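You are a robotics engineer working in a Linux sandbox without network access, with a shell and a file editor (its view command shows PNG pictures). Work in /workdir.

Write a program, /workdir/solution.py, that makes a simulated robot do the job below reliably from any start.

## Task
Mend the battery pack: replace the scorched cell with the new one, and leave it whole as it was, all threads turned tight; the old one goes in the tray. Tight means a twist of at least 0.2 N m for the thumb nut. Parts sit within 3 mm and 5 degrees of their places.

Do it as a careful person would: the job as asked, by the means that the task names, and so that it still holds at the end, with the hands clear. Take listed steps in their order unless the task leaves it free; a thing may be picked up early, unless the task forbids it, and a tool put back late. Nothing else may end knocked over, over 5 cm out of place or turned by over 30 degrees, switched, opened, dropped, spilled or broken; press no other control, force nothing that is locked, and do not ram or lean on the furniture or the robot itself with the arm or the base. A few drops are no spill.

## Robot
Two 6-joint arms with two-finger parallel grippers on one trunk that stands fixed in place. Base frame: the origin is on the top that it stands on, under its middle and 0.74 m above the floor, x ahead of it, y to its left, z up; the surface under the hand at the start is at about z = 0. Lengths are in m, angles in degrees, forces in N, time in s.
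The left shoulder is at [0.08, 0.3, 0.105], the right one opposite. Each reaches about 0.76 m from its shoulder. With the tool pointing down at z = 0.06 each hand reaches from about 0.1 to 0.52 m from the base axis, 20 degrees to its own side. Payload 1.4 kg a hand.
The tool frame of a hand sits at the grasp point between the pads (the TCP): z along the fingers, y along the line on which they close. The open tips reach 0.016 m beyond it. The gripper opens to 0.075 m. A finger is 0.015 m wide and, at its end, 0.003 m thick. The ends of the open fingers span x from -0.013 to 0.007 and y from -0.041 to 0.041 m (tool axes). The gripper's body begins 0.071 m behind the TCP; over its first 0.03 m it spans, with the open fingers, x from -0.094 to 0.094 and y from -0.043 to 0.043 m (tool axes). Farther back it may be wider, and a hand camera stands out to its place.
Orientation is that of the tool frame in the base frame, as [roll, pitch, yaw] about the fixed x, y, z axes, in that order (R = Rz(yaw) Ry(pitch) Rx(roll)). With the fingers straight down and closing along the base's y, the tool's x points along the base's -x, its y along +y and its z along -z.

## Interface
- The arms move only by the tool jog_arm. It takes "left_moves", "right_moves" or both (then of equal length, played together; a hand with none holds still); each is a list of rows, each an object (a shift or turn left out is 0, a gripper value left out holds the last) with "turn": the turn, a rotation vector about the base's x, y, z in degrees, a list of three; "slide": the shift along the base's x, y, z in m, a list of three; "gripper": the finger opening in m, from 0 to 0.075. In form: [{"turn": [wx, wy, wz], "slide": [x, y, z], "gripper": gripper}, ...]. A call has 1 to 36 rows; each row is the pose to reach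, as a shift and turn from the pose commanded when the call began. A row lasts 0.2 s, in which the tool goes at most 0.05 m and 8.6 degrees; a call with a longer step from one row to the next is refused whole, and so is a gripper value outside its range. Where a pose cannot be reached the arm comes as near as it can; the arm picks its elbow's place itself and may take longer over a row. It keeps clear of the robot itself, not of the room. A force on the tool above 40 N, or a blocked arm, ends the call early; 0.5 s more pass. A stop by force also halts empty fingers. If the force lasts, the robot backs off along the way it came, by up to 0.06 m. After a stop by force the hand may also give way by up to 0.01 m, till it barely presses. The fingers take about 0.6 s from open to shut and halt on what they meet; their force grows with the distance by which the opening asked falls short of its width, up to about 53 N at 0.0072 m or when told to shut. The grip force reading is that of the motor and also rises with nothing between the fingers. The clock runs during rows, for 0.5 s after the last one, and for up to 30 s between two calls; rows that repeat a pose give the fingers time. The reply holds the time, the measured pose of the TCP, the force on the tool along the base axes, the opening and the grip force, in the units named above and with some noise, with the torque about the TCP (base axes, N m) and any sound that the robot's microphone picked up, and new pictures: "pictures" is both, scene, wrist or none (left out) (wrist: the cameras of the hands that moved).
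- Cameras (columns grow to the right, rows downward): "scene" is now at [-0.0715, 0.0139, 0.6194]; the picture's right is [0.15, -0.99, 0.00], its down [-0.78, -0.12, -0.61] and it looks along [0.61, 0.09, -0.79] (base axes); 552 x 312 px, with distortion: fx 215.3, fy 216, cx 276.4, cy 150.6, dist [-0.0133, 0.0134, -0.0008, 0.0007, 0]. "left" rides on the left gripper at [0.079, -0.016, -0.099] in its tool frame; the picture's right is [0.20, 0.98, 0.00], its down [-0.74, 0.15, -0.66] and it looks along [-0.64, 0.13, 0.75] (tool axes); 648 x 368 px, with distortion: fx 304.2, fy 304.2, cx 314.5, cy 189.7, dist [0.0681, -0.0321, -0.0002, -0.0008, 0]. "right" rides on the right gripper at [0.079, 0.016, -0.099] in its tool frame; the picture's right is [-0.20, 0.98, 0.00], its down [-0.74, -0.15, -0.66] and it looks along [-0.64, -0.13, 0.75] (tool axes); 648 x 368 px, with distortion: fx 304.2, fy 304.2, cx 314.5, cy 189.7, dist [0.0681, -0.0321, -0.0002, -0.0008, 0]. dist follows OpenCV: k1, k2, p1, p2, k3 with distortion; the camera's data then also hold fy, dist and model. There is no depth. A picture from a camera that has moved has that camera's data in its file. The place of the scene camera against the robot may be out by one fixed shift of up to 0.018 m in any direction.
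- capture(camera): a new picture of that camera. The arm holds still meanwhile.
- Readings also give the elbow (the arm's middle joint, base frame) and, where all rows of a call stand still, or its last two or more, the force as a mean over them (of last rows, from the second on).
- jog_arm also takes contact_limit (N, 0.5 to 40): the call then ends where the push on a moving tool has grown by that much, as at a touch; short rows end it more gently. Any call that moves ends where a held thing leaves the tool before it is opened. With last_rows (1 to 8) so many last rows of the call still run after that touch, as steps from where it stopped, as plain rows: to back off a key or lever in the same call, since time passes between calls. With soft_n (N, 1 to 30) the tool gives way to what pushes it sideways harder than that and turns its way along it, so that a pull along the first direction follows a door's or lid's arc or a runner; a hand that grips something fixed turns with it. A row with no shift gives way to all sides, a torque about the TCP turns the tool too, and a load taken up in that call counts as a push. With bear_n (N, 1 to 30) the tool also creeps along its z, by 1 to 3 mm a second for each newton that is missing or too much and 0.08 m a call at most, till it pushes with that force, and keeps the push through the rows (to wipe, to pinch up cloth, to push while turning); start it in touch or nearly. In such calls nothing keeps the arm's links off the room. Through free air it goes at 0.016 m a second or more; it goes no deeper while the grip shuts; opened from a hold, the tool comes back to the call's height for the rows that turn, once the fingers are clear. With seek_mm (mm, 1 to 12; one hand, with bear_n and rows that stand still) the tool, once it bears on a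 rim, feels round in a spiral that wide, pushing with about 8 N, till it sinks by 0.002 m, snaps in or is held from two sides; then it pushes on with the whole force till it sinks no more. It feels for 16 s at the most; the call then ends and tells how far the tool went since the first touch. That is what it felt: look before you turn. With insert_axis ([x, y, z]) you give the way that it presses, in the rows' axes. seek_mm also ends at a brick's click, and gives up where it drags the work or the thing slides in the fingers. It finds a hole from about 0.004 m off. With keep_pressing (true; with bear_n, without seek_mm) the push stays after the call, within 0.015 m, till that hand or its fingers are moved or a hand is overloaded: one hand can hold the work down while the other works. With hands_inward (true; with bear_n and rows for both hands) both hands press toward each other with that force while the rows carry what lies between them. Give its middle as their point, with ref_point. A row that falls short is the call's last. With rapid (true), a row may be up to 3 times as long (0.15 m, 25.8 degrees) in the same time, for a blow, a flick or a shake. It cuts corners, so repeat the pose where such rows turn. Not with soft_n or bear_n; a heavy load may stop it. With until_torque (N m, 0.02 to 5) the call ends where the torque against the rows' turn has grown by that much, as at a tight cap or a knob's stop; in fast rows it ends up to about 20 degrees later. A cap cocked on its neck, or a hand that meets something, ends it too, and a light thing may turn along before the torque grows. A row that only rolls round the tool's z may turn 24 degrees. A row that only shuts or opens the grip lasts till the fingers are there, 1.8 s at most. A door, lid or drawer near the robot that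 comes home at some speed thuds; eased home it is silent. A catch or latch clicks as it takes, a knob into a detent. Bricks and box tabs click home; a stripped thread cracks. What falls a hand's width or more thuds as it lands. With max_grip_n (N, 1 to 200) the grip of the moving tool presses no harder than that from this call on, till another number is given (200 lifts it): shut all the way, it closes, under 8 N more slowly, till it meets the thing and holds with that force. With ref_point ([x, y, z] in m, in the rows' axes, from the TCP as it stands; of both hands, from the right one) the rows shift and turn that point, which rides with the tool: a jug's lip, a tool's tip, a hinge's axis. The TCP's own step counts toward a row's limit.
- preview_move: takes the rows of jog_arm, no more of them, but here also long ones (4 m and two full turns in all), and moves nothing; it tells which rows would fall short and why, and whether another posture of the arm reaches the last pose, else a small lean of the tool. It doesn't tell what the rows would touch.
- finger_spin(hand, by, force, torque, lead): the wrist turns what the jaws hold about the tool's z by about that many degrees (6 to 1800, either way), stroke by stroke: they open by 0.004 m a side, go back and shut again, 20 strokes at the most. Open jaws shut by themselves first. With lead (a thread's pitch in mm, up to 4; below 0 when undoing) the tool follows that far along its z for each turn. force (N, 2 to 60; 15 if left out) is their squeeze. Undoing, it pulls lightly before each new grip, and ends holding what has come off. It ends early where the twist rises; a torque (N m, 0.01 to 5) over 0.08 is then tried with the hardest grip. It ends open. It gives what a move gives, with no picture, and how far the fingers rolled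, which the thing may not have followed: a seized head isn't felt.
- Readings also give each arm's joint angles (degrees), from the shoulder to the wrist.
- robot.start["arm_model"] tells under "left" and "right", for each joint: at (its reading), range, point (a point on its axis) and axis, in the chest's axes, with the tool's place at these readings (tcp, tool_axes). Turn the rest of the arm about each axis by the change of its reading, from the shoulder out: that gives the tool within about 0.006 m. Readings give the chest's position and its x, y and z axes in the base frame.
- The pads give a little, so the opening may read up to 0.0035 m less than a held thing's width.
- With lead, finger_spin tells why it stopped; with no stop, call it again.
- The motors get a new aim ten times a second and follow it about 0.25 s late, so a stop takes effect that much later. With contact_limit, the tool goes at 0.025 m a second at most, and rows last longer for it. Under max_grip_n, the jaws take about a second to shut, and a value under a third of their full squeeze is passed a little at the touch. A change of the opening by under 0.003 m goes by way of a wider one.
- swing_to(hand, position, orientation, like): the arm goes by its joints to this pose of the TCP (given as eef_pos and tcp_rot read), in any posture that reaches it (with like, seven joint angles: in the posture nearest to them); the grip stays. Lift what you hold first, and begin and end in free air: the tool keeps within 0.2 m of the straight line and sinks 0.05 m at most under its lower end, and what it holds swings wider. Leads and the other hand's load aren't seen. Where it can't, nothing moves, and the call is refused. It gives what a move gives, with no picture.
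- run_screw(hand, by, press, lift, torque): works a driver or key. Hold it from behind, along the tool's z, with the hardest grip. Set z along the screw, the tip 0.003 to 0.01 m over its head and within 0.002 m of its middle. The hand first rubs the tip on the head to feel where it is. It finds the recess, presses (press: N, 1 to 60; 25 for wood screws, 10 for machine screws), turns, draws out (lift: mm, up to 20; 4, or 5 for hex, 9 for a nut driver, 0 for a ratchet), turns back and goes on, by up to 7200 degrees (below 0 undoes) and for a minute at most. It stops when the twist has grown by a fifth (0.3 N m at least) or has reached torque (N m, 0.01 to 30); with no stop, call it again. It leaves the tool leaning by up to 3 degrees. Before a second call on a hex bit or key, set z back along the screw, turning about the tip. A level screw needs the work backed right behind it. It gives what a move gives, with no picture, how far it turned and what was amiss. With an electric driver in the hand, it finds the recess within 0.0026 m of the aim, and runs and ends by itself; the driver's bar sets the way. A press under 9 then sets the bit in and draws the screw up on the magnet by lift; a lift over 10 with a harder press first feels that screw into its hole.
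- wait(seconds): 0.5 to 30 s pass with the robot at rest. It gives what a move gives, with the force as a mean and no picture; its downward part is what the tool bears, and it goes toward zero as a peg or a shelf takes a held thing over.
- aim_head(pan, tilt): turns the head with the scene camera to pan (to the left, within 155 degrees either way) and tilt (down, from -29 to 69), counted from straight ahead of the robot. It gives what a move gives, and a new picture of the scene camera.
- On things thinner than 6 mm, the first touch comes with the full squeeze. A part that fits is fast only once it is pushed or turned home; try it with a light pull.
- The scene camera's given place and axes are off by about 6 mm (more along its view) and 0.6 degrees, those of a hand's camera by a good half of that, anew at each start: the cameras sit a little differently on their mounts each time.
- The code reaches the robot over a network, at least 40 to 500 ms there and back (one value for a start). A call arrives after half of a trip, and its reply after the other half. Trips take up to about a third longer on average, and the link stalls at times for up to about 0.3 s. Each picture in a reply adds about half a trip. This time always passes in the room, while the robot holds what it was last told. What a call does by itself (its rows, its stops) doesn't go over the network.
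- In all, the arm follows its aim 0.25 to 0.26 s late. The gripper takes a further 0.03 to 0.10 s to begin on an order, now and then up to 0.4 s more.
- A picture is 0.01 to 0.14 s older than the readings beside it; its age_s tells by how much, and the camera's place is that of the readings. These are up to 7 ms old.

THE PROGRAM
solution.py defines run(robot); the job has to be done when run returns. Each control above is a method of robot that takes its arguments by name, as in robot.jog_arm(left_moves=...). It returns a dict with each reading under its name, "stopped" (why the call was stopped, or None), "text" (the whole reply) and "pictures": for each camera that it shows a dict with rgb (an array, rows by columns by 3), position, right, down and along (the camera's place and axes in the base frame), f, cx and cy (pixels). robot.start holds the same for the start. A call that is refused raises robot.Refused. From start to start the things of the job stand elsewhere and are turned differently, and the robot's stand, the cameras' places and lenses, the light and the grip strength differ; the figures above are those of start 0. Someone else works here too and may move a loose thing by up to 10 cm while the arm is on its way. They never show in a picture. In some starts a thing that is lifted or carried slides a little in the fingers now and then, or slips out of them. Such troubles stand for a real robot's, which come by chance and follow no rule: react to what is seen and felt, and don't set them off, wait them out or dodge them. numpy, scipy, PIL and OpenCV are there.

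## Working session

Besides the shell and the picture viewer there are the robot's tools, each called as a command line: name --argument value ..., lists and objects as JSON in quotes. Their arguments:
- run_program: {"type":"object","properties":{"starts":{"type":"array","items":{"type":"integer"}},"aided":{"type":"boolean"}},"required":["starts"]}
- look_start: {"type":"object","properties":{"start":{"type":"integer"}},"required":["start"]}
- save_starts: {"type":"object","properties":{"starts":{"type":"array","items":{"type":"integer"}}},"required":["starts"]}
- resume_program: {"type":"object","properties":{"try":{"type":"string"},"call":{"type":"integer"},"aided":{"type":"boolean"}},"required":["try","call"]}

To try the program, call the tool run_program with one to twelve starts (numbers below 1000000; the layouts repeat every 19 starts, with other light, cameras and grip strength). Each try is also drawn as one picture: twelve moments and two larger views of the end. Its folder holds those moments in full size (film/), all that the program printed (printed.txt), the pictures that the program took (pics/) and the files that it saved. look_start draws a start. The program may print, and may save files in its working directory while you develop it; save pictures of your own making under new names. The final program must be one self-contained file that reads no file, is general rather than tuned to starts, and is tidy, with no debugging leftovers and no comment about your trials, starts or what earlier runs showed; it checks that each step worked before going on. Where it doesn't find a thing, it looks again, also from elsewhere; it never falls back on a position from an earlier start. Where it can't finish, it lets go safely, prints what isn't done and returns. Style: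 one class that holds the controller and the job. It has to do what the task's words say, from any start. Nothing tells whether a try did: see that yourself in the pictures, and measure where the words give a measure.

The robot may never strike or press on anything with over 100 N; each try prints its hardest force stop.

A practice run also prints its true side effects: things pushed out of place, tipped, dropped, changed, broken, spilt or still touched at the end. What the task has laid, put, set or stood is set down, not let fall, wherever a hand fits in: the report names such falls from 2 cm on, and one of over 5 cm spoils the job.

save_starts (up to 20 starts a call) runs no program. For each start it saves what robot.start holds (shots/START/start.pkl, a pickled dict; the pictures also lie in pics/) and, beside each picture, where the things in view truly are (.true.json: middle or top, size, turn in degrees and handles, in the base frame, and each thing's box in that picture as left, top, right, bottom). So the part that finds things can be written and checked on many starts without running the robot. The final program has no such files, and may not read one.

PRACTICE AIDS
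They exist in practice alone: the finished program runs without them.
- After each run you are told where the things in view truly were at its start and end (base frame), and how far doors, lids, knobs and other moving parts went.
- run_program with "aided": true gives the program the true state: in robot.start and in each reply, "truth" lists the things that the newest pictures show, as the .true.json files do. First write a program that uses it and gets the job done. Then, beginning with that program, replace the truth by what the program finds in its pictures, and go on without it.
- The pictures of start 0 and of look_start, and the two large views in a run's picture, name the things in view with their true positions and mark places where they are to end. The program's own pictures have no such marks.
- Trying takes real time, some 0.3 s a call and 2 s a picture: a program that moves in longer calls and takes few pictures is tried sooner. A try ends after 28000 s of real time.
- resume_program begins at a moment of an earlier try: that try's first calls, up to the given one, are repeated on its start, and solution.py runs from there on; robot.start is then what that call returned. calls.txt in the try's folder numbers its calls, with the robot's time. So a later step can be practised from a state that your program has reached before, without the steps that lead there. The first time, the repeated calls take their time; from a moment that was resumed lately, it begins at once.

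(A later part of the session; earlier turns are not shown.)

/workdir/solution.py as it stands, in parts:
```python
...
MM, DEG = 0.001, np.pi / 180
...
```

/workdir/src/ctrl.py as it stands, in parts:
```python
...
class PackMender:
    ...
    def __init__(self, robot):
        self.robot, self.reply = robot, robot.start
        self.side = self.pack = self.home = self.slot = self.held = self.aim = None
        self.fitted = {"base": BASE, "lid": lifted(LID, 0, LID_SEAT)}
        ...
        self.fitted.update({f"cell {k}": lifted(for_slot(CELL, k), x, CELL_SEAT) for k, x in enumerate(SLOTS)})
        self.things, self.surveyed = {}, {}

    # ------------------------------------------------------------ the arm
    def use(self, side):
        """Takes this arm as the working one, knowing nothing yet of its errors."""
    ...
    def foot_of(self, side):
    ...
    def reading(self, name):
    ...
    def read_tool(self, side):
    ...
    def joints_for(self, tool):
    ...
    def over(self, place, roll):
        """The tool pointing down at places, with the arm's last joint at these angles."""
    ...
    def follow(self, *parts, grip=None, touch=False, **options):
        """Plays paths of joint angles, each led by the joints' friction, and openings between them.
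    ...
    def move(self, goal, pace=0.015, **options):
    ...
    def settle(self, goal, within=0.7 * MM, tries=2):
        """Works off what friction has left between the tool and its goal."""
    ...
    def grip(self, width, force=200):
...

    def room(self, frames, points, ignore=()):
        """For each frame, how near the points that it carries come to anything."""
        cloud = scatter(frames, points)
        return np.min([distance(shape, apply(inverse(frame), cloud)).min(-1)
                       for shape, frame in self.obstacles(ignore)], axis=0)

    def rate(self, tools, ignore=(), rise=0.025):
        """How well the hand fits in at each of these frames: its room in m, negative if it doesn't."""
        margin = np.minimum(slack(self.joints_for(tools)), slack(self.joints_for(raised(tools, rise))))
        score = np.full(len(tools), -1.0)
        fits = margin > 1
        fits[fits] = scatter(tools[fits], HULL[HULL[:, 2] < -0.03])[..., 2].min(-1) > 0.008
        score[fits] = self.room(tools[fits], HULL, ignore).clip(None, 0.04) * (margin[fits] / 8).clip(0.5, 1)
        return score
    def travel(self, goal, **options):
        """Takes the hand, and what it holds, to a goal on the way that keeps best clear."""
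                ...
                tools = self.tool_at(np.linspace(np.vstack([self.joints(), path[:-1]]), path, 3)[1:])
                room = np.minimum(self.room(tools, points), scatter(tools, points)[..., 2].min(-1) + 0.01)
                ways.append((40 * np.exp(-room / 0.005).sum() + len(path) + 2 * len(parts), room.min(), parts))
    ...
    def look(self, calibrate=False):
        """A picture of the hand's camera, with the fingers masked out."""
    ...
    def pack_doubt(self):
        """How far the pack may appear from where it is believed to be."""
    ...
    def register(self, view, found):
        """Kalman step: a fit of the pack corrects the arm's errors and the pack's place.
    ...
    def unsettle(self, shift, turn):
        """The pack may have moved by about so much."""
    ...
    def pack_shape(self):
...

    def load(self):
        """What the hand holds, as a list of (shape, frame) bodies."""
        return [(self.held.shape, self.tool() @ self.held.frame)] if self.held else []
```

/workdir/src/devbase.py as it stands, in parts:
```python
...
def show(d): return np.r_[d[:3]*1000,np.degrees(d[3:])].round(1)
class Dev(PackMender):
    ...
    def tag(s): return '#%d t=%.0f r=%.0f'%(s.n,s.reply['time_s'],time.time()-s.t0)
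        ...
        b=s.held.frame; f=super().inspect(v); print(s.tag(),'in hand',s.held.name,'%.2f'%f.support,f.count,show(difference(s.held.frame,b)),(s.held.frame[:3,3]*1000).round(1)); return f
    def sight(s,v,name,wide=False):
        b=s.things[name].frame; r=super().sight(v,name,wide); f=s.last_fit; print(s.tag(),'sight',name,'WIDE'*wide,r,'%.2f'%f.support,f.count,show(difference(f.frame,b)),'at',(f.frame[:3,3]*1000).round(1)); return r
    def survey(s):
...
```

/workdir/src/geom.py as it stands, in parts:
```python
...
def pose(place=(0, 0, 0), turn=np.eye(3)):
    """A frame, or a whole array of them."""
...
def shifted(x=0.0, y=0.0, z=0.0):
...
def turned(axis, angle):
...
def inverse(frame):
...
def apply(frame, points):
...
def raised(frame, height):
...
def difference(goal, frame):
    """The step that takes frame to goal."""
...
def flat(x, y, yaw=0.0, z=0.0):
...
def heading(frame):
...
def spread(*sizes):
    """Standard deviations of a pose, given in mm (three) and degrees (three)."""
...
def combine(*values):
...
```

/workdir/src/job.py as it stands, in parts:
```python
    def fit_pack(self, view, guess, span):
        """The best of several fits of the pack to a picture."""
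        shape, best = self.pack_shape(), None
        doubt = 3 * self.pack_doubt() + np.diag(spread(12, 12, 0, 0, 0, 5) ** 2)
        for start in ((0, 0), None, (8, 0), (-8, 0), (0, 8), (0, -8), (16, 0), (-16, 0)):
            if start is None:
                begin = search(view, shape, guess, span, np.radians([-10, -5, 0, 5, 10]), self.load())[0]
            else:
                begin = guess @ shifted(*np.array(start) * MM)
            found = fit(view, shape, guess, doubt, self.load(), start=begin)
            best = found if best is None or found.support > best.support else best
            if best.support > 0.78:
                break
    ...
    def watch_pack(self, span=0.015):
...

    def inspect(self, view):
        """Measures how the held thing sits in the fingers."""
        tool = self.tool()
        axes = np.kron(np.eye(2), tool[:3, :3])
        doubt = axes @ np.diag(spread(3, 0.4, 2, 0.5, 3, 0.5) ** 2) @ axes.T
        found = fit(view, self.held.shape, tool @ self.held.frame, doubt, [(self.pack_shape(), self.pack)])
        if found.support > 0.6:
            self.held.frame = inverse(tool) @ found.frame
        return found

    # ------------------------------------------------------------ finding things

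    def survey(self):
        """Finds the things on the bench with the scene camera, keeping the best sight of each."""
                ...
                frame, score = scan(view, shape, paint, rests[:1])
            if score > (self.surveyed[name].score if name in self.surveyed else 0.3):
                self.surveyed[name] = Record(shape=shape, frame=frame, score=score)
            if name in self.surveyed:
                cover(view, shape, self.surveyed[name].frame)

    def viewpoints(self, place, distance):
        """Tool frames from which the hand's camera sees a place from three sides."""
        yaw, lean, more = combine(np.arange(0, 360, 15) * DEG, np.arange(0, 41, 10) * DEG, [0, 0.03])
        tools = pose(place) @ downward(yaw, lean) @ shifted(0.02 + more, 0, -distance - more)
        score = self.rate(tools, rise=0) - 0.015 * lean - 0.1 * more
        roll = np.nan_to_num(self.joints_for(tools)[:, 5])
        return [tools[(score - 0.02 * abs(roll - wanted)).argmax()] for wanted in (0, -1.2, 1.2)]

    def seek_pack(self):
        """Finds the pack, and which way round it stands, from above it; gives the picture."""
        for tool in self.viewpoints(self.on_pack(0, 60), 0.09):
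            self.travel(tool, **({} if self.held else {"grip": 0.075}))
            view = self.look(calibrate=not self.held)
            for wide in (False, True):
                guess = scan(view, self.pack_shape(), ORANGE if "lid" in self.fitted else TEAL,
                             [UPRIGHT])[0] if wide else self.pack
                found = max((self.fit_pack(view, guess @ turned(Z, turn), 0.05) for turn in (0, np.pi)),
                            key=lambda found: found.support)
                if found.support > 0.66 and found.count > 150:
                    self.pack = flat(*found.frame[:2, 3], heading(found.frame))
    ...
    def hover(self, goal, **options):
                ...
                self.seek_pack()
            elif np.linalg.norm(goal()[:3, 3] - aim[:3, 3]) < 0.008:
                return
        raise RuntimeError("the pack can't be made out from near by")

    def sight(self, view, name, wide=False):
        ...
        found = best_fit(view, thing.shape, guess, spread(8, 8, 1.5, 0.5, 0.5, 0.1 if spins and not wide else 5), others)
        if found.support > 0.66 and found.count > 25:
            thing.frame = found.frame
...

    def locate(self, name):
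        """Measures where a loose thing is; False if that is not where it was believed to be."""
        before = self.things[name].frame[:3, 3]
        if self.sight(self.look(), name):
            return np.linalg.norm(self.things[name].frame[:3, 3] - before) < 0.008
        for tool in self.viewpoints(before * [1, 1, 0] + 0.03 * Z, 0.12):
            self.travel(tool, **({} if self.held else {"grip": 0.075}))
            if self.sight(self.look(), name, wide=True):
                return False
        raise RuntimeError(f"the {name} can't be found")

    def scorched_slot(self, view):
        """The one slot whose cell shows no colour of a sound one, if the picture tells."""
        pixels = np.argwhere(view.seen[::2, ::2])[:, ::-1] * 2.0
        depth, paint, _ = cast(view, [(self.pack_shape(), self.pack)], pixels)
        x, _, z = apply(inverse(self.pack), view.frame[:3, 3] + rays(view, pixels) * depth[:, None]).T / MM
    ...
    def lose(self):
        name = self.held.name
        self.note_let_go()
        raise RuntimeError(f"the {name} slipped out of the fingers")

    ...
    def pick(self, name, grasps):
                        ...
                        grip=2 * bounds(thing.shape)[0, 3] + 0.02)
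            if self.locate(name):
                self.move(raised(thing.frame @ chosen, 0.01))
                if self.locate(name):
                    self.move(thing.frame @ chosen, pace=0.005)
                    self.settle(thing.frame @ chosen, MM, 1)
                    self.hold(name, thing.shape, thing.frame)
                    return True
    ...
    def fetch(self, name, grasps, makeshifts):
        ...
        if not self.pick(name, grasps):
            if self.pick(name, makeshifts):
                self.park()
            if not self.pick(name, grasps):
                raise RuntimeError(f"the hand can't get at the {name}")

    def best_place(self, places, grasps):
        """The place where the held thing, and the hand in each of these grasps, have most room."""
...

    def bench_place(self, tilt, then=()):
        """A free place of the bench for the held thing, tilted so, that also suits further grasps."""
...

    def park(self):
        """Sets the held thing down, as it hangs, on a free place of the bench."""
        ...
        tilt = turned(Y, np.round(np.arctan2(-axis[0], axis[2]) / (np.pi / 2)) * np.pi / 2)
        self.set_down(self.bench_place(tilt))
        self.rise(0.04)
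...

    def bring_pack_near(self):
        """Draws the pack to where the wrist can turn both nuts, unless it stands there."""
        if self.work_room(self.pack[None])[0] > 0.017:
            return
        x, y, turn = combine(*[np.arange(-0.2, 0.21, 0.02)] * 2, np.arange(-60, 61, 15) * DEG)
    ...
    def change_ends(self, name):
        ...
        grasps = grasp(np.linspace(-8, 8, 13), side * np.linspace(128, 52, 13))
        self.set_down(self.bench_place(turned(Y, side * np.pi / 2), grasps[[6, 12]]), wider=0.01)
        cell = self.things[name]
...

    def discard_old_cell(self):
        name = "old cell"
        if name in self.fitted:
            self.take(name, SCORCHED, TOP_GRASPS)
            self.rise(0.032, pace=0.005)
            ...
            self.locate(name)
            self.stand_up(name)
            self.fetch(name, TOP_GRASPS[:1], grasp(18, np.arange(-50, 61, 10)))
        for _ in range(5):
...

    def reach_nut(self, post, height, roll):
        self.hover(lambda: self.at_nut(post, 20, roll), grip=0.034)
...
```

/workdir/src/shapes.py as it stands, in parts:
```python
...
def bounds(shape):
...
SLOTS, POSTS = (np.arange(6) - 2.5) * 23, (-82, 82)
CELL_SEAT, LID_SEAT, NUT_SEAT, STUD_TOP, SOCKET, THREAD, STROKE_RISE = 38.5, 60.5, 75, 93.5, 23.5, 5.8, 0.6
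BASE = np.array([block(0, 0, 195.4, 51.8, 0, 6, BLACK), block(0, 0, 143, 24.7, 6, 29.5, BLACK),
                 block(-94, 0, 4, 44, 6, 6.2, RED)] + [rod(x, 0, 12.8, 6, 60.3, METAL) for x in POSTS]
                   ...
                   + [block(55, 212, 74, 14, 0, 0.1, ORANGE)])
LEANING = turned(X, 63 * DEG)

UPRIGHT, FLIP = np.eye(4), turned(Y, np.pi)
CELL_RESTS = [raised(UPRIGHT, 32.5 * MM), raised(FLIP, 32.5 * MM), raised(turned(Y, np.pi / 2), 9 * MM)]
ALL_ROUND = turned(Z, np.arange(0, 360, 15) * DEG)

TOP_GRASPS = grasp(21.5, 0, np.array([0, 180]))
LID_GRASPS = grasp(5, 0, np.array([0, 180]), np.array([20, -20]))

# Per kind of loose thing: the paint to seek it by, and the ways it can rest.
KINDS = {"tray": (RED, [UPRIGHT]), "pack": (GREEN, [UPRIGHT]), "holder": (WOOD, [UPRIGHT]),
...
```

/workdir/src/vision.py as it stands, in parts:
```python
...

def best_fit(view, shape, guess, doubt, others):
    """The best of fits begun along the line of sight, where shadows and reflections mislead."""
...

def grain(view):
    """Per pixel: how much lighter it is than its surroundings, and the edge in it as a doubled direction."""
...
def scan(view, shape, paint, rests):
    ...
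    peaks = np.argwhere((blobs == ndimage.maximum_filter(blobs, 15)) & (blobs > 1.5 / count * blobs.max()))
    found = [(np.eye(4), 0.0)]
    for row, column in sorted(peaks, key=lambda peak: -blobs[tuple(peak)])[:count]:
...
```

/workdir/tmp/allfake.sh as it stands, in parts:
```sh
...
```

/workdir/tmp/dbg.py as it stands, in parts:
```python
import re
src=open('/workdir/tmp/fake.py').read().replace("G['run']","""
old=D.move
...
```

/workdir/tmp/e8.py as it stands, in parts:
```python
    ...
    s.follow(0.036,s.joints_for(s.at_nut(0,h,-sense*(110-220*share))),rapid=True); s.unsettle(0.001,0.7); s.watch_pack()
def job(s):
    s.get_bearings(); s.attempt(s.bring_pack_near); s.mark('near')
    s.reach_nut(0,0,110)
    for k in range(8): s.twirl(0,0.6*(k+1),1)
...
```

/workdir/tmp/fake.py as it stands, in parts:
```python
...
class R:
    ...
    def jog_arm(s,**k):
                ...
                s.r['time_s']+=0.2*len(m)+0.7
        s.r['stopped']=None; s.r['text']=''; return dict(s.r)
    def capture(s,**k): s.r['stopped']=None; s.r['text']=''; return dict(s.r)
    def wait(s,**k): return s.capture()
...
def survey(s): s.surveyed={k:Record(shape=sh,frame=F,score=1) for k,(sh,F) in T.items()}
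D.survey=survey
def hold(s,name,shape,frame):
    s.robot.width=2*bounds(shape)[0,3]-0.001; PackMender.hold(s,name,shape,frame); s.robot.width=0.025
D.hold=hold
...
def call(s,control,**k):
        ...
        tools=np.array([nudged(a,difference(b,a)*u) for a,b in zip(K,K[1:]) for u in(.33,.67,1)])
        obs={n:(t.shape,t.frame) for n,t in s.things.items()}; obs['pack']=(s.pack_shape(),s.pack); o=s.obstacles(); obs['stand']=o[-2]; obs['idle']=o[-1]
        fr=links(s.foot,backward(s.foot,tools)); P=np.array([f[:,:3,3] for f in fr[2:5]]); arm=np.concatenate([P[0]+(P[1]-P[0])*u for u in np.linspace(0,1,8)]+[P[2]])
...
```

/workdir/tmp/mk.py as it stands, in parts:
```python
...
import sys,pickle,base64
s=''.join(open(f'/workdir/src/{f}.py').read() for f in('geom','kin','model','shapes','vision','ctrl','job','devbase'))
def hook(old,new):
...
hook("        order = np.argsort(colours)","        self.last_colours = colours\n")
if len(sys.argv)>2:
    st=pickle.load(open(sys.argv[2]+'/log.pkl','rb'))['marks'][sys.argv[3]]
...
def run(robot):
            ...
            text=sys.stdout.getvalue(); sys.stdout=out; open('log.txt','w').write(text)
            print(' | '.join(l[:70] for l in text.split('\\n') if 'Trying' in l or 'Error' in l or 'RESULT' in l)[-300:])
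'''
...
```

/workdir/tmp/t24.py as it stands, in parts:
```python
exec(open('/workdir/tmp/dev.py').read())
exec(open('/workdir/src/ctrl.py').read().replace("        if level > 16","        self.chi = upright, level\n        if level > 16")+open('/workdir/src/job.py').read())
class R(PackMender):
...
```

```bash
cd /workdir; rm -rf tmp/src_old2; cp -r src tmp/src_old2; cat > tmp/ed1.py <<'EOF'
import re
def sub(f,old,new):
    p=f'/workdir/src/{f}.py'; s=open(p).read(); assert s.count(old)==1,(f,old,s.count(old)); open(p,'w').write(s.replace(old,new))
def method(f,name,new):
    p=f'/workdir/src/{f}.py'; s=open(p).read()
    m=re.search(r'^    def %s\(.*?(?=^    def |^    # ---|\Z)'%name,s,re.S|re.M); assert m,name
    open(p,'w').write(s[:m.start()]+(new.strip('\n')+'\n\n' if new else '')+s[m.end():])
EOF
cat > tmp/ed2.py <<'EOF'
exec(open('/workdir/tmp/ed1.py').read())
sub('shapes','''CELL_SEAT, LID_SEAT, NUT_SEAT, STUD_TOP, SOCKET, THREAD, STROKE_RISE = 38.5, 60.5, 75, 93.5, 23.5, 5.8, 0.6
''','''CELL_SEAT, LID_SEAT, NUT_SEAT, STUD_TOP, SOCKET, THREAD, PITCH = 38.5, 60.5, 75, 93.5, 23.5, 5.8, 1
''')
sub('shapes','''LEANING = turned(X, 63 * DEG)
''','''LEANING = turned(X, 63 * DEG)
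WALL = np.array([block(0, 185, 1600, 100, 0, 900, BLACK)])
STAND = np.array([rod(0, 0, 60, 0, 620, BLACK), block(0, 0, 100, 100, 0, 10, BLACK)]
                 + [rod(60, y, 100, 0, 300, BLACK) for y in (-300, 300)]
                 + [block(60, y, 70, 200, 0, 8, BLACK) for y in (-300, 300)])
IDLE_HAND = np.array([block(-43, 0, 104, 130, -230, 16, BLACK), block(60, 0, 104, 80, -140, -85, BLACK)])
''')
sub('shapes','''# Per kind of loose thing''','''# Turning a nut, in degrees: its whole thread, the wrist's roll to each side, and the turn of one full stroke.
FREE_TURN, ROLL, STROKE = 2160, 110, 236
EASE = np.cumsum([1, 2] + [3] * 7 + [2, 1]) / 27

# Per kind of loose thing''')
sub('vision','''    found = [(np.eye(4), 0.0)]''','''    found = [(shifted(0.3) @ rests[0], 0.0)]''')
sub('ctrl','''self.side = self.pack = self.home = self.slot = self.held = self.aim = None''','''self.side = self.pack = self.home = self.slot = self.held = self.lost = self.aim = None''')
sub('ctrl','''        self.things, self.surveyed = {}, {}
''','''        self.things, self.surveyed, self.undone = {}, {}, [0, 0]
''')
method('ctrl','obstacles','''
    def obstacles(self):
        """The (shape, frame) bodies that stand on the bench, the robot's own included, by name."""
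        bodies = {name: (thing.shape if name == "tray" else bounds(thing.shape), thing.frame)
                  for name, thing in self.things.items()}
        if "leaflet" in bodies:
            bodies["wall"] = WALL, self.things["leaflet"].frame @ inverse(LEANING)
        return {**bodies, "pack": (bounds(BASE), self.pack), "stand": (STAND, np.eye(4)),
                "idle hand": (IDLE_HAND, self.read_tool("left" if self.side == "right" else "right"))}
''')
method('ctrl','room','''
    def room(self, frames, points, ignore=()):
        """For each frame, how near the points that it carries come to anything."""
        cloud = scatter(frames, points)
        return np.min([distance(shape, apply(inverse(frame), cloud)).min(-1)
                       for name, (shape, frame) in self.obstacles().items() if name not in ignore], axis=0)

    def arm_room(self, tools, points=HULL, ignore=()):
        """The same for the tool at these frames, and for the forearm behind it."""
        forearm = links(self.foot, self.joints_for(tools))[2]
        return np.fmin(self.room(tools, points, ignore),
                       self.room(forearm, np.outer([0, 0.5, 1], FOREARM), ["stand"]) - 0.05)
''')
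sub('ctrl','''score[fits] = self.room(tools[fits], HULL, ignore)''','''score[fits] = self.arm_room(tools[fits], HULL, ignore)''')
sub('ctrl','''room = np.minimum(self.room(tools, points), scatter''','''room = np.minimum(self.arm_room(tools, points), scatter''')
method('ctrl','load','''
    def load(self):
        """What the hand holds, as a list of (shape, frame) bodies."""
        return [(self.held.shape, self.tool() @ self.held.frame)] if self.held else []

    def scenery(self, without=None):
        """The pack and the loose things, as a list of (shape, frame) bodies."""
        return [(self.pack_shape(), self.pack)] + [(thing.shape, thing.frame)
                                                   for name, thing in self.things.items() if name != without]
''')
method('job','inspect','''
    def inspect(self, view):
        """Measures how the held thing sits in the fingers."""
        tool = self.tool()
        axes = np.kron(np.eye(2), tool[:3, :3])
        doubt = axes @ np.diag(spread(3, 0.4, 3, 0.5, 3, 0.5) ** 2) @ axes.T
        fits = (fit(view, self.held.shape, tool @ self.held.frame, doubt, self.scenery(),
                    start=tool @ shifted(z=slide * MM) @ self.held.frame) for slide in (0, -4, 4, 8))
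        found = best_of(fits, 0.8)
        if found.support > 0.6:
            self.held.frame = inverse(tool) @ found.frame
        return found
''')
method('job','fit_pack','''
    def fit_pack(self, view, guess, span):
        """The best of several fits of the pack to a picture."""
        def starts():
            yield guess
            yield search(view, shape, guess, span, np.radians([-10, -5, 0, 5, 10]), self.load())[0]
            for x, y in ((8, 0), (-8, 0), (0, 8), (0, -8), (16, 0), (-16, 0)):
                yield guess @ shifted(x * MM, y * MM)

        shape, doubt = self.pack_shape(), 3 * self.pack_doubt() + np.diag(spread(12, 12, 0, 0, 0, 5) ** 2)
        return best_of((fit(view, shape, guess, doubt, self.load(), start=start) for start in starts()), 0.78)
''')
s=open('/workdir/src/vision.py').read()
a,b=s.index('def best_fit'),s.index('def grain')
open('/workdir/src/vision.py','w').write(s[:a]+'''def best_of(fits, enough):
    """The first of these fits that has enough support, or else the one that has most."""
    best = None
    for found in fits:
        best = found if best is None or found.support > best.support else best
        if best.support > enough:
            break
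    return best


def best_fit(view, shape, guess, doubt, others):
    """The best of fits begun along the line of sight, where shadows and reflections mislead."""
    away = (guess[:3, 3] - view.frame[:3, 3]) * [1, 1, 0]
    return best_of((fit(view, shape, shifted(*step * away) @ guess, doubt, others, reaches=(7, 5, 3, 2))
                    for step in np.array([0, 6, 12, -6, 18]) * MM / np.linalg.norm(away)), 0.85)


'''+s[b:])
sub('job','''            if score > (self.surveyed[name].score if name in self.surveyed else 0.3):
                self.surveyed[name] = Record(shape=shape, frame=frame, score=score)
            if name in self.surveyed:
                cover(view, shape, self.surveyed[name].frame)
''','''            if name not in self.surveyed or score > self.surveyed[name].score:
                self.surveyed[name] = Record(shape=shape, frame=frame, score=score)
            if self.surveyed[name].score > 0.3:
                cover(view, shape, self.surveyed[name].frame)
''')
method('job','viewpoints','''
    def viewpoints(self, place, distance):
        """Tool frames from which the hand's camera sees a place from three sides; none if it is too far."""
        yaw, lean, more = combine(np.arange(0, 360, 15) * DEG, np.arange(0, 41, 10) * DEG, [0, 0.03])
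        tools = pose(place) @ downward(yaw, lean) @ shifted(0.02 + more, 0, -distance - more)
        room = self.rate(tools, rise=0)
        score = np.where(room > 0.005, room - 0.015 * lean - 0.1 * more, -1)
        roll = np.nan_to_num(self.joints_for(tools)[:, 5])
        return [tools[(score - 0.02 * abs(roll - wanted)).argmax()] for wanted in (0, -1.2, 1.2) if score.max() > -1]

    def roam(self, place, distance):
        """Yields pictures of a place from three sides, and then of the rest of the bench."""
        spots = np.stack(combine([0.15, 0.33, 0.51], np.arange(-0.45, 0.46, 0.18), [0.06]), -1)
        spots = spots[on_bench(*spots.T[:2])]
        for spot in [None, *spots[np.linalg.norm(spots - place, axis=1).argsort()]]:
            for tool in self.viewpoints(place, distance) if spot is None else self.viewpoints(spot, 0.1)[:1]:
                self.travel(tool, grip=None if self.held else 0.075)
                yield self.look(calibrate=not self.held)
''')
sub('job','''        for tool in self.viewpoints(self.on_pack(0, 60), 0.09):
            self.travel(tool, **({} if self.held else {"grip": 0.075}))
            view = self.look(calibrate=not self.held)
''','''        for view in self.roam(self.on_pack(0, 60), 0.09):
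''')
sub('job','''            elif np.linalg.norm(goal()[:3, 3] - aim[:3, 3]) < 0.008:
                return
''','''            elif np.linalg.norm(goal()[:3, 3] - aim[:3, 3]) < 0.008:
                self.home = self.pack if self.home is None else self.home
                return
''')
method('job','sight','''
    def sight(self, view, name, span=0.025):
        """Seeks a loose thing in a picture, so far round its last place or, with no span, all over."""
        thing, others = self.things[name], self.scenery(name) + self.load()
        spins = span and thing.shape[:, 7].all() and abs(thing.frame[2, 2]) > 0.9
        if span:
            guesses = [thing.frame @ end for end in (UPRIGHT, FLIP)[:1 + (name == "new cell")]]
            guesses += [search(view, thing.shape, guess, span, [0] if spins else np.radians([-8, -4, 0, 4, 8]),
                               others)[0] for guess in guesses]
        else:
            for body in others:
                cover(view, *body)
            guesses = [scan(view, thing.shape, *KINDS[name.split()[0]])[0]]
        fits = [best_fit(view, thing.shape, guess, spread(8, 8, 1.5, 0.5, 0.5, 0.1 if spins else 5), others)
                for guess in guesses]
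        found = max(fits, key=lambda found: found.support * (found.count > 25)
                    + search(view, thing.shape, found.frame, 2 * MM, others=others)[1])
        if found.support > 0.6 and found.count > 25:
            thing.frame = found.frame
        return thing.frame is found.frame
''')
method('job','locate','''
    def locate(self, name):
        """Measures where a loose thing is; False if that is not where it was believed to be."""
        before, start, gap = self.things[name].frame, self.tool(), self.reading("finger_gap")
        near = self.sight(self.look(), name)
        if not (near or any(self.sight(view, name, None) for view in self.roam(before[:3, 3], 0.12))):
            raise RuntimeError(f"the {name} can't be found")
        now = self.things[name].frame
        if np.linalg.norm(now[:3, 3] - before[:3, 3]) > 0.008 or now[:3, 2] @ before[:3, 2] < 0.95:
            return False
        if not near:
            self.things[name].frame = pose(now[:3, 3], before[:3, :3])
            self.travel(start, grip=None if self.held else gap)
        return True
''')
sub('job','''        name = self.held.name
        self.note_let_go()
        raise RuntimeError(f"the {name} slipped out of the fingers")''','''        self.lost = self.held.name
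        self.note_let_go()
        raise RuntimeError(f"the {self.lost} slipped out of the fingers")''')
sub('job','''                if self.locate(name):
                    self.move(thing.frame @ chosen, pace=0.005)
                    self.settle(thing.frame @ chosen, MM, 1)
                    self.hold(name, thing.shape, thing.frame)
                    return True
''','''                before = thing.frame
                if self.sight(self.look(), name, 0.005) and np.abs(thing.frame - before)[:3, 3].max() > 0.008:
                    thing.frame = before
                thing.frame = pose(thing.frame[:3, 3], before[:3, :3])
                self.move(thing.frame @ chosen, pace=0.005)
                self.settle(thing.frame @ chosen, MM, 1)
                self.hold(name, thing.shape, thing.frame)
                return True
''')
sub('job','''            if self.pick(name, makeshifts):
                self.park()
''','''            if self.pick(name, makeshifts):
                self.park(grasps)
''')
method('job','best_place','')
method('job','bench_place','''
    def bench_place(self, tilt, *later):
        """A free place of the bench for the held thing, tilted so, that also suits one of each later set of grasps."""
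        x, y, yaw = combine(np.arange(0.1, 0.48, 0.02), np.arange(-0.42, 0.43, 0.02), np.arange(0, 360, 20) * DEG)
        out = np.hypot(x - self.foot[0], y - self.foot[1])
        places = (flat(x, y, yaw) @ resting(self.held.shape, tilt))[on_bench(x, y) & (out > 0.2) & (out < 0.39)]
        apart = self.room(places, skin(self.held.shape))
        score = 0.7 * apart
        for grasps in [[inverse(self.held.frame)], *later]:
            left = score > 0
            score[left] = np.minimum(score[left], np.max([self.rate(places[left] @ tool) for tool in grasps], axis=0))
        if score.max() <= 0:
            raise RuntimeError(f"there is no room for the {self.held.name}")
        way = np.linalg.norm(places[:, :3, 3] - self.tool()[:3, 3], axis=1)
        return places[np.where(score > 0, score + 0.05 * apart.clip(0, 0.08) - 0.01 * way, -1).argmax()]
''')
sub('job','''    def park(self):''','''    def park(self, *later):''')
sub('job','''self.set_down(self.bench_place(tilt))''','''self.set_down(self.bench_place(tilt, *later))''')
sub('job','''turned(Y, side * np.pi / 2), grasps[[6, 12]])''','''turned(Y, side * np.pi / 2), grasps[6:7], grasps[12:])''')
sub('job','''        self.sight(self.look(), name)
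        self.settle(cell''','''        self.refine(name)
        self.settle(cell''')
sub('job','''                before = thing.frame
                if self.sight(self.look(), name, 0.005) and np.abs(thing.frame - before)[:3, 3].max() > 0.008:
                    thing.frame = before
                thing.frame = pose(thing.frame[:3, 3], before[:3, :3])
''','''                self.refine(name)
''')
sub('job','''    def scorched_slot''','''    def refine(self, name):
        """Corrects the place of a loose thing between the fingers, if a picture shows it well."""
        thing = self.things[name]
        found = best_fit(self.look(), thing.shape, thing.frame, spread(3, 3, 1.5, 0.5, 0.5, 1), self.scenery(name))
        if found.support > 0.6 and np.linalg.norm(difference(found.frame, thing.frame)[:3]) < 0.008:
            thing.frame = found.frame
        return found

    def scorched_slot''')
sub('job','''    def bring_pack_near(self):
        """Draws the pack to where the wrist can turn both nuts, unless it stands there."""
        if self.work_room(self.pack[None])[0] > 0.017:
''','''    def bring_pack_near(self, enough=0.017):
        """Draws the pack to where the wrist can turn both nuts, unless it has enough room there."""
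        if self.work_room(self.pack[None])[0] > enough:
''')
sub('job','''    def discard_old_cell(self):
        name = "old cell"
        if name in self.fitted:
''','''    def in_tray(self, name):
        place = apply(inverse(self.things["tray"].frame), self.things[name].frame[:3, 3])
        return (np.abs(place[:2]) < TRAY[0, 2:4] - 0.01).all()

    def discard_old_cell(self):
        name = "old cell"
        if name in self.things and self.in_tray(name):
            return
        if name in self.fitted:
''')
sub('job','''            self.locate(name)
            self.stand_up(name)
''','''            self.stand_up(name)
''')
sub('job','''                self.park()
                self.fetch(name, np.array(fitting[1:2] or fitting), TOP_GRASPS[:1])''','''                self.park(fitting[1:2] or fitting)
                self.fetch(name, np.array(fitting[1:2] or fitting), TOP_GRASPS[:1])''')
s=open('/workdir/src/job.py').read()
a=s.index('    def reach_nut')
open('/workdir/src/job.py','w').write(s[:a]+'''    def nut_height(self, post):
        return np.clip(PITCH * self.undone[post] / 360, 0, THREAD)

    def count_turn(self, post, begin, end):
        """Notes that a nut is turned with the last joint going from one roll to another."""
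        yaws = np.unwrap(heading(self.at_nut(post, 0, np.linspace(begin, end, 4))))
        self.undone[post] += 0.992 * (yaws[-1] - yaws[0]) / DEG
        self.fitted[f"nut {post}"] = lifted(NUT, POSTS[post], NUT_SEAT + self.nut_height(post))

    def reach_nut(self, post, roll):
        self.hover(lambda: self.at_nut(post, 20, roll), grip=0.034)
        self.move(self.at_nut(post, self.nut_height(post), roll))
        self.settle(self.at_nut(post, self.nut_height(post), roll), tries=1)

    def swing_back(self, post, begin, end, *before):
        """After any paths and openings given, lets go of a nut and turns back round it, over the terminals."""
        height = self.nut_height(post)
        hump = (6 - height) * np.minimum(1, np.minimum(4 * EASE, 6 * (1 - EASE)))
        back = self.joints_for(self.at_nut(post, height + hump, begin + (end - begin) * EASE))
        if not self.follow(*before, 0.036, back, rapid=True):
            raise RuntimeError(f"the hand was stopped at a nut ({self.reply['stopped']})")
        self.unsettle(0.001, 0.7)
        if not (self.watch_pack() or self.watch_pack(0.04)):
            raise RuntimeError("the pack has shifted under the hand")

    def twirl(self, post, turn, push=0):
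        """One stroke that turns a loose nut to the left by up to so many degrees, aimed so many mm too deep."""
        begin = np.sign(turn) * ROLL
        end = begin - 2 * ROLL * np.clip(turn / STROKE, -1, 1)
        self.count_turn(post, begin, end)
        path = self.joints_for(self.at_nut(post, self.nut_height(post) - push, begin + (end - begin) * EASE))
        self.swing_back(post, end, begin, 0.022, path)

    def came_off(self, post):
        """Whether the pack still lies flat, rather than hanging from the nut in the fingers."""
        view, shape = self.look(), self.pack_shape()
        self.inspect(view)
        lift = difference(self.tool() @ self.held.frame, self.seat(self.held.name))[2]
        pivot = -np.sign(POSTS[post]) * BASE[0, 2]
        hanging = self.pack @ shifted(pivot) @ turned(Y, lift / (pivot - POSTS[post] * MM)) @ shifted(-pivot)
        lying, hanging = (best_of((fit(view, shape, frame, spread(4, 4, 1, 1, 0.5, 3), self.load(),
                                       start=frame @ shifted(x * MM)) for x in (0, -4, 4)), 0.85)
                          for frame in (self.pack, hanging))
        return lift > 0.004 and lying.support > max(0.45, hanging.support)

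    def take_nut_off(self, post):
        """Undoes a nut, the last of its thread under a light pull, and parks it."""
        name = f"nut {post}"
        if name not in self.fitted:
            return
        if not any(self.undone):
            self.bring_pack_near(0.005)
        self.reach_nut(post, ROLL)
        while self.undone[post] < FREE_TURN - 180:
            self.twirl(post, FREE_TURN - 140 - self.undone[post])
        height, turn = self.nut_height(post), FREE_TURN + 40 - self.undone[post]
        end = ROLL - 2 * ROLL * (turn / STROKE if turn > 20 else 1)
        self.count_turn(post, ROLL, end)
        self.hold(name, NUT, raised(self.seat(name), (height - THREAD) * MM))
        share = np.linspace(0, 1, 21)[1:]
        path = self.at_nut(post, height + np.minimum(4, 8 * share), ROLL + (end - ROLL) * share)
        jammed = not self.follow(self.joints_for(path), rapid=True, until_torque=0.08)
        self.rise(0.009, pace=0.003)
        if not self.came_off(post):
            self.held, roll = None, self.joints()[5] / DEG
            back = min(ROLL, roll + 120 * jammed)
            self.undone[post] = FREE_TURN + 70 if jammed else self.undone[post]
            self.count_turn(post, roll, back)
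            self.follow(self.joints_for(self.at_nut(post, THREAD, roll + (back - roll) * share)))
            raise RuntimeError(f"the {name} hasn't come off")
        self.undone[post] = FREE_TURN
        self.rise(0.012, pace=0.005)
        self.watch_pack()
        self.park()

    def fit_nut(self, post):
        name = f"nut {post}"
        if name in self.fitted:
            return
        self.fetch(name, grasp(10.5)[None], grasp(10.5, np.arange(-30, 41, 10)))
        turns = turned(Z, np.pi * (1 - post) + np.radians([-40, 40, -90, 90, 180]))
        fitting = self.rate(raised(self.seat(name) @ turns, 0.02) @ grasp(10.5), ["pack"], 0.003) > 0.008
        turn = turns[fitting.argmax()]
        self.hover(lambda: raised(self.seat(name) @ turn, 0.02) @ inverse(self.held.frame))
        self.insert(turn)
        self.rise(0.015)

    def bear_on(self, post, twist, sweep):
        """Turns a nut to the right, pressing the pack to the bench through it; True if it resists with that twist."""
        joints = self.joints_for(self.at_nut(post, 0.5, np.linspace(0, sweep, 32) - ROLL))
        spot = self.on_pack(0.75 * POSTS[post], NUT_SEAT)
        press = -25 * np.array([levers(self.foot + self.shift, angles + self.offsets, spot)[2]
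                                for angles in joints]) / STIFFNESS
        share = np.linspace(0, 1, 6)[1:, None]
        if abs(self.grip(0) + 0.0015 - 2 * NUT[0, 2]) > 0.004:
            raise RuntimeError(f"the fingers missed the nut {post}")
        if not self.follow(joints[0] + share * press[0], touch=True):
            raise RuntimeError(f"the hand was stopped at a nut ({self.reply['stopped']})")
        resists = not self.follow((joints + press)[1:], until_torque=twist, touch=True)
        if resists and "torque" not in self.reply["stopped"]:
            raise RuntimeError(f"the hand was stopped at a nut ({self.reply['stopped']})")
        if not resists:
            self.follow(joints[-1] + (1 - share) * press[-1])
        self.swing_back(post, self.joints()[5] / DEG, -ROLL)
        return resists

    def tighten_nut(self, post):
        """Runs a nut down its thread, feels it seat, and slowly turns it tight."""
        self.reach_nut(post, -ROLL)
        while self.undone[post] > 100:
            self.twirl(post, 50 - self.undone[post], push=3 * (self.undone[post] > FREE_TURN - 400))
        for twist, sweep, strokes in ((0.12, 2 * ROLL, 12), (0.26, 60, 3)):
            if not any(self.bear_on(post, twist, sweep) for _ in range(strokes)):
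                raise RuntimeError(f"the nut {post} doesn't get tight")
        self.rise(0.02)

    # ------------------------------------------------------------ the job

    def choose_arm(self):
        """Surveys the bench and takes the arm that has to stretch least."""
        def stretch(side):
            places = np.array([self.surveyed[name].frame[:3, 3] for name in ("pack", "pack", "tray", "new cell")])
            return (np.hypot(*(places - self.foot_of(side)).T[:2]).clip(0.38) - 0.38).clip(1e-3) ** 2

        self.survey()
        self.use(min(("left", "right"), key=lambda side: stretch(side).sum()))
        self.pack = self.surveyed["pack"].frame
        self.note_survey(np.zeros(3))
        self.look(calibrate=True)

    def note_survey(self, error):
        self.things = {name: Record(shape=thing.shape, frame=pose(error) @ thing.frame)
                       for name, thing in self.surveyed.items()
                       if name in ("tray", "new cell") or name != "pack" and thing.score > 0.3}

    def get_bearings(self):
        """Looks at the pack from three sides to learn the arm's errors and which cell is scorched."""
        self.slot = self.scorched_slot(self.seek_pack())
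        self.survey()
        error = (self.pack - self.surveyed["pack"].frame)[:3, 3]
        self.note_survey(error * (np.linalg.norm(error) < 0.04))
        for tool in self.viewpoints(self.on_pack(0, 60), 0.08)[1:]:
            self.travel(tool)
            view = self.look(calibrate=True)
            found = self.fit_pack(view, self.pack, 0.025)
            if found.support > 0.6:
                self.register(view, found)
                self.slot = self.scorched_slot(view) if self.slot is None else self.slot
        if self.slot is None:
            raise RuntimeError("no cell can be told as the scorched one")
        for name in ("tray", "new cell"):
            if self.surveyed[name].score < 0.3:
                self.locate(name)
        del self.fitted[f"cell {self.slot}"]
        self.fitted["old cell"] = lifted(SCORCHED, SLOTS[self.slot], CELL_SEAT)
        cell = self.things["new cell"]
        cell.shape, cell.frame = for_slot(CELL, self.slot), cell.frame @ turned(Y, np.pi * self.slot)

    def check_pack(self):
        """Draws the hand clear and sees that the pack stands whole."""
        self.seek_pack()

    def recover(self):
        """Gets the hand free and empty after a step has failed, and finds what has slipped from it."""
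        if self.held:
            self.rise(0.015)
            self.park()
        else:
            self.release(0.01)
            self.rise(0.04)
        if self.lost in self.things and not self.in_tray(self.lost):
            self.locate(self.lost)
        self.lost = None

    def attempt(self, step, *arguments):
        for tries_left in (4, 3, 2, 1, 0):
            try:
                if tries_left < 4:
                    self.recover()
                return step(*arguments)
            except (RuntimeError, self.robot.Refused) as trouble:
                if not tries_left:
                    raise
                print(f"Trying again: {trouble}")

    def give_up(self):
        """Leaves the hand empty and clear, as far as that can be done safely."""
        self.lost = None
        try:
            self.recover()
        except (RuntimeError, self.robot.Refused) as trouble:
            print(f"The hand can't get clear: {trouble}")

    def mend(self):
        steps = [("find the scorched cell", self.get_bearings),
                 ("bring the pack within reach", self.bring_pack_near),
                 ("stand the new cell the right way up", self.stand_up, "new cell"),
                 ("take off the first nut", self.take_nut_off, 0),
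                 ("take off the second nut", self.take_nut_off, 1),
                 ("take off the board and spacer", self.take_lid_off),
                 ("put the scorched cell in the tray", self.discard_old_cell),
                 ("fit the new cell", self.fit_new_cell),
                 ("fit the spacer and board", self.fit_lid),
                 ("fit the first nut", self.fit_nut, 0),
                 ("tighten the first nut", self.tighten_nut, 0),
                 ("fit the second nut", self.fit_nut, 1),
                 ("tighten the second nut", self.tighten_nut, 1),
                 ("put the pack back in its place", self.put_pack_back),
                 ("check the pack", self.check_pack)]
        self.choose_arm()
        for number, (_, *step) in enumerate(steps):
            try:
                self.attempt(*step)
            except (RuntimeError, self.robot.Refused) as trouble:
                self.give_up()
                print(f"Stopped, as {trouble}. Not done: {', '.join(step[0] for step in steps[number:])}.")
                return
        print("The pack is mended.")
''')
sub('job','''            return (np.hypot(*(places - self.foot_of(side)).T[:2]).clip(0.38) - 0.38).clip(1e-3) ** 2
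''','''            return ((np.hypot(*(places - self.foot_of(side)).T[:2]) - 0.38).clip(0) ** 2).sum()
''')
sub('job','key=lambda side: stretch(side).sum()','key=stretch')
sub('devbase','''    def sight(s,v,name,wide=False):
        b=s.things[name].frame; r=super().sight(v,name,wide); f=s.last_fit; print(s.tag(),'sight',name,'WIDE'*wide,r,''','''    def refine(s,name):
        b=s.things[name].frame; f=super().refine(name); print(s.tag(),'refine',name,'%.2f'%f.support,f.count,show(difference(f.frame,b))); return f
    def nut(s,tag):
        s.call('capture',camera=s.side); T=s.reply.get('truth',[])
        n=[t for t in T if 'nut' in t['name']]; b=[t for t in T if 'base' in t['name'] or 'board' in t['name']]
        if b: s.byaw=b[0]['yaw']
        if n:
            n=min(n,key=lambda t:np.linalg.norm(np.array(t['centre'])-s.tool()[:3,3]))
            print('>>',tag,'nut z %.1f rel %.0f'%(n['centre'][2]*1000,(n['yaw']-s.byaw+180)%360-180),'base %.0f'%s.byaw,'undone',np.round(s.undone))
    def bear_on(s,*a):
        r=super().bear_on(*a)
        if s.true: s.nut('bear %s %s'%(a,r))
        return r
    def came_off(s,post):
        r=super().came_off(post); print(s.tag(),'came_off',r,'lift %.1f lying %.2f hanging %.2f'%s.last_off,'undone',np.round(s.undone)); return r
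    def sight(s,v,name,span=0.025):
        b=s.things[name].frame; r=super().sight(v,name,span); f=s.last_fit; print(s.tag(),'sight',name,'WIDE'*(not span),r,''')
s=open('/workdir/tmp/mk.py').read()
s=s.replace('found.support > 0.66 and found.count > 25','found.support > 0.6 and found.count > 25').replace('''if len(sys.argv)>2:''','''hook("        return lift > 0.004","        self.last_off = (lift * 1000, lying.support, hanging.support)\\n")
if len(sys.argv)>2:''').replace("'RESULT' in l)","'RESULT' in l or 'Stopped' in l or 'mended' in l)")
open('/workdir/tmp/mk.py','w').write(s)
s=open('/workdir/tmp/fake.py').read()
s=s.replace("obs['stand']=o[-2]; obs['idle']=o[-1]","obs.update({k:o[k] for k in('stand','idle hand','wall')})").replace("D.survey=survey","D.survey=survey; D.refine=lambda s,n:None; D.came_off=lambda s,p:True")
s=s.replace("s.r['stopped']=None; s.r['text']=''; return dict(s.r)\n    def capture","s.r['stopped']='torque' if k.get('until_torque',0)>0.1 else None; s.r['text']=''; return dict(s.r)\n    def capture")
s=s.replace("s.robot.width=0.025","s.robot.width=0.0245")
open('/workdir/tmp/fake.py','w').write(s)
open('/workdir/tmp/e9.py','w').write('def job(s):\n    s.mend()\n')
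EOF
python3 tmp/ed2.py && python3 tmp/mk.py tmp/e9.py && time python3 tmp/fake.py 5 2>&1 | tail -12 | cut -c1-200
```

```text
#223 t=737 r=12 travel to [277.  43. 118.] [-57.  16.  87.  76.  -0.  74.] room 9 miss [ 0.  0. -0. -0. -0.  0.]
#224 t=739 r=13 move [277.   43.   78.5] miss [ 0. -0. -0. -0.  0. -0.] F [0.2, 0.3, 0.5]
#225 t=740 r=13 grip 0.000 tool [277.   43.   78.5] F [0.2, 0.3, 0.5] [0.0, -0.02, 0.01] gap 0.0245 0.1
#226 t=742 r=13 move [277.   43.   92.5] miss [ 0. -0.  0. -0. -0.  0.] F [0.2, 0.3, 0.5]
#227 t=743 r=13 move [277.   43.   87.5] miss [-0.  0. -0.  0.  0. -0.] F [0.2, 0.3, 0.5]
#228 t=745 r=13 move [277.   23.   87.5] miss [ 0. -0.  0. -0. -0. -0.] F [0.2, 0.3, 0.5]
#229 t=747 r=13 touch [277.   23.   71.5] miss [ 0. -0. -0.  0. -0. -0.] F [0.2, 0.3, 0.5]
#230 t=748 r=13 grip 0.037 tool [277.   23.   71.5] F [0.2, 0.3, 0.5] [0.0, -0.02, 0.01] gap 0.036500000000000005 0.1
#231 t=750 r=13 move [277.   23.  106.5] miss [ 0.  0.  0. -0.  0. -0.] F [0.2, 0.3, 0.5]
#231 t=750 r=13 MARK check_pack
#232 t=755 r=13 travel to [227.  73. 169.] [-53.   3.  90.  77.   1.  -8.] room 7 miss [ 0. -0. -0.  0. -0. -0.]
The pack is mended.
real	0m13.241s
user	0m12.964s
sys	0m0.413s
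```

```bash
cd /workdir
bash tmp/allfake.sh 4 2>&1 | cut -c1-160
```

```text
== 0 158 The pack is mended.
    tighten_nut 0 CLOSE #146 travel ['hand-pack 2']
    fit_nut 1 CLOSE #179 travel ['held-pack 2']
    tighten_nut 1 CLOSE #187 travel ['hand-pack 1']
== 1 150 The pack is mended.
    fit_nut 0 CLOSE #140 travel ['held-pack 3']
    tighten_nut 0 CLOSE #147 travel ['hand-pack 2']
    fit_nut 1 CLOSE #181 travel ['held-pack 2']
    tighten_nut 1 CLOSE #189 travel ['hand-pack 2']
== 2 158 The pack is mended.
    fit_nut 0 CLOSE #135 travel ['held-pack 2']
    tighten_nut 0 CLOSE #142 travel ['hand-pack 1']
    fit_nut 1 CLOSE #175 travel ['held-pack 3']
    tighten_nut 1 CLOSE #183 travel ['hand-pack 3']
== 3 139 The pack is mended.
    tighten_nut 0 CLOSE #132 travel ['hand-pack 2']
    fit_nut 1 CLOSE #165 travel ['held-pack 2']
    tighten_nut 1 CLOSE #173 travel ['hand-pack 2']
== 4 158 The pack is mended.
    fit_nut 0 CLOSE #139 travel ['held-pack 3']
    tighten_nut 0 CLOSE #146 travel ['hand-pack 2']
    fit_nut 1 CLOSE #179 travel ['held-pack 2']
    tighten_nut 1 CLOSE #187 travel ['hand-pack 1']
== 5 170 The pack is mended.
    tighten_nut 0 CLOSE #152 travel ['hand-pack 2']
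    tighten_nut 0 CLOSE #173 bear_on ['hand-holder 11']
    tighten_nut 0 CLOSE #174 bear_on ['hand-holder 8']
    tighten_nut 0 CLOSE #177 bear_on ['hand-holder 11']
== 6 158 The pack is mended.
    tighten_nut 0 CLOSE #167 bear_on ['hand-holder 11']
    tighten_nut 0 CLOSE #171 bear_on ['hand-holder 11']
    fit_nut 1 CLOSE #179 travel ['held-pack 2']
    tighten_nut 1 CLOSE #187 travel ['hand-pack 1']
== 7 158 The pack is mended.
    fit_nut 0 CLOSE #138 travel ['held-pack 2']
    fit_nut 1 CLOSE #179 travel ['held-pack 2']
    tighten_nut 1 CLOSE #187 travel ['hand-pack 1']
== 8 158 The pack is mended.
    fit_nut 0 CLOSE #136 travel ['held-pack 3']
    tighten_nut 0 CLOSE #143 travel ['hand-pack 2']
    fit_nut 1 CLOSE #177 travel ['held-pack 2']
    tighten_nut 1 CLOSE #184 travel ['hand-stand 12']
== 9 160 The pack is mended.
    stand_up new CLOSE #13 travel ['hand-stand 11']
    fit_nut 0 CLOSE #137 travel ['held-pack 3']
    tighten_nut 0 CLOSE #144 travel ['hand-pack 3']
    fit_nut 1 CLOSE #176 travel ['held-pack 2']
== 10 140 The pack is mended.
    fit_nut 0 CLOSE #127 travel ['held-pack 3']
    tighten_nut 0 CLOSE #134 travel ['hand-pack 3']
    fit_nut 1 CLOSE #166 travel ['held-pack 3']
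    tighten_nut 1 CLOSE #174 travel ['hand-pack 2']
== 11 162 The pack is mended.
    stand_up new CLOSE #20 move ['hand-holder 5']
    stand_up new CLOSE #21 move ['hand-holder 5']
    stand_up new CLOSE #23 change_ends ['hand-tray 5', 'hand-holder 6']
    stand_up new CLOSE #24 move ['hand-tray 5']
== 12 168 The pack is mended.
    fit_nut 0 CLOSE #145 travel ['held-pack 3']
    tighten_nut 0 CLOSE #152 travel ['hand-pack 3']
    fit_nut 1 CLOSE #184 travel ['held-pack 2']
    tighten_nut 1 CLOSE #192 travel ['hand-pack 1']
== 13 159 The pack is mended.
    fit_nut 0 CLOSE #140 travel ['held-pack 2']
    tighten_nut 0 CLOSE #147 travel ['hand-pack 1']
    fit_nut 1 CLOSE #181 travel ['held-pack 2']
    tighten_nut 1 CLOSE #188 travel ['hand-pack 2']
== 14 158 The pack is mended.
    fit_nut 0 CLOSE #136 travel ['held-pack 3']
    tighten_nut 0 CLOSE #143 travel ['hand-pack 2']
    fit_nut 1 CLOSE #176 travel ['held-pack 2']
    tighten_nut 1 CLOSE #184 travel ['hand-pack 1']
== 15 141 The pack is mended.
    fit_nut 0 CLOSE #132 travel ['held-pack 3']
    tighten_nut 0 CLOSE #139 travel ['hand-pack 3']
    fit_nut 1 CLOSE #171 travel ['held-pack 3']
    tighten_nut 1 CLOSE #179 travel ['hand-pack 2']
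== 16 139 The pack is mended.
    fit_nut 0 CLOSE #128 travel ['held-pack 3']
    tighten_nut 0 CLOSE #135 travel ['hand-pack 2']
    tighten_nut 1 CLOSE #175 travel ['hand-pack 3']
== 17 169 The pack is mended.
    stand_up new CLOSE #17 travel ['hand-stand -1']
    fit_nut 0 CLOSE #145 travel ['held-pack 2']
    tighten_nut 0 CLOSE #152 travel ['hand-pack 1']
    fit_nut 1 CLOSE #185 travel ['held-pack 3']
== 18 167 The pack is mended.
    fit_nut 0 CLOSE #147 travel ['held-pack 3']
    fit_nut 1 CLOSE #188 travel ['held-pack 2']
    tighten_nut 1 CLOSE #196 travel ['hand-pack 1']
```

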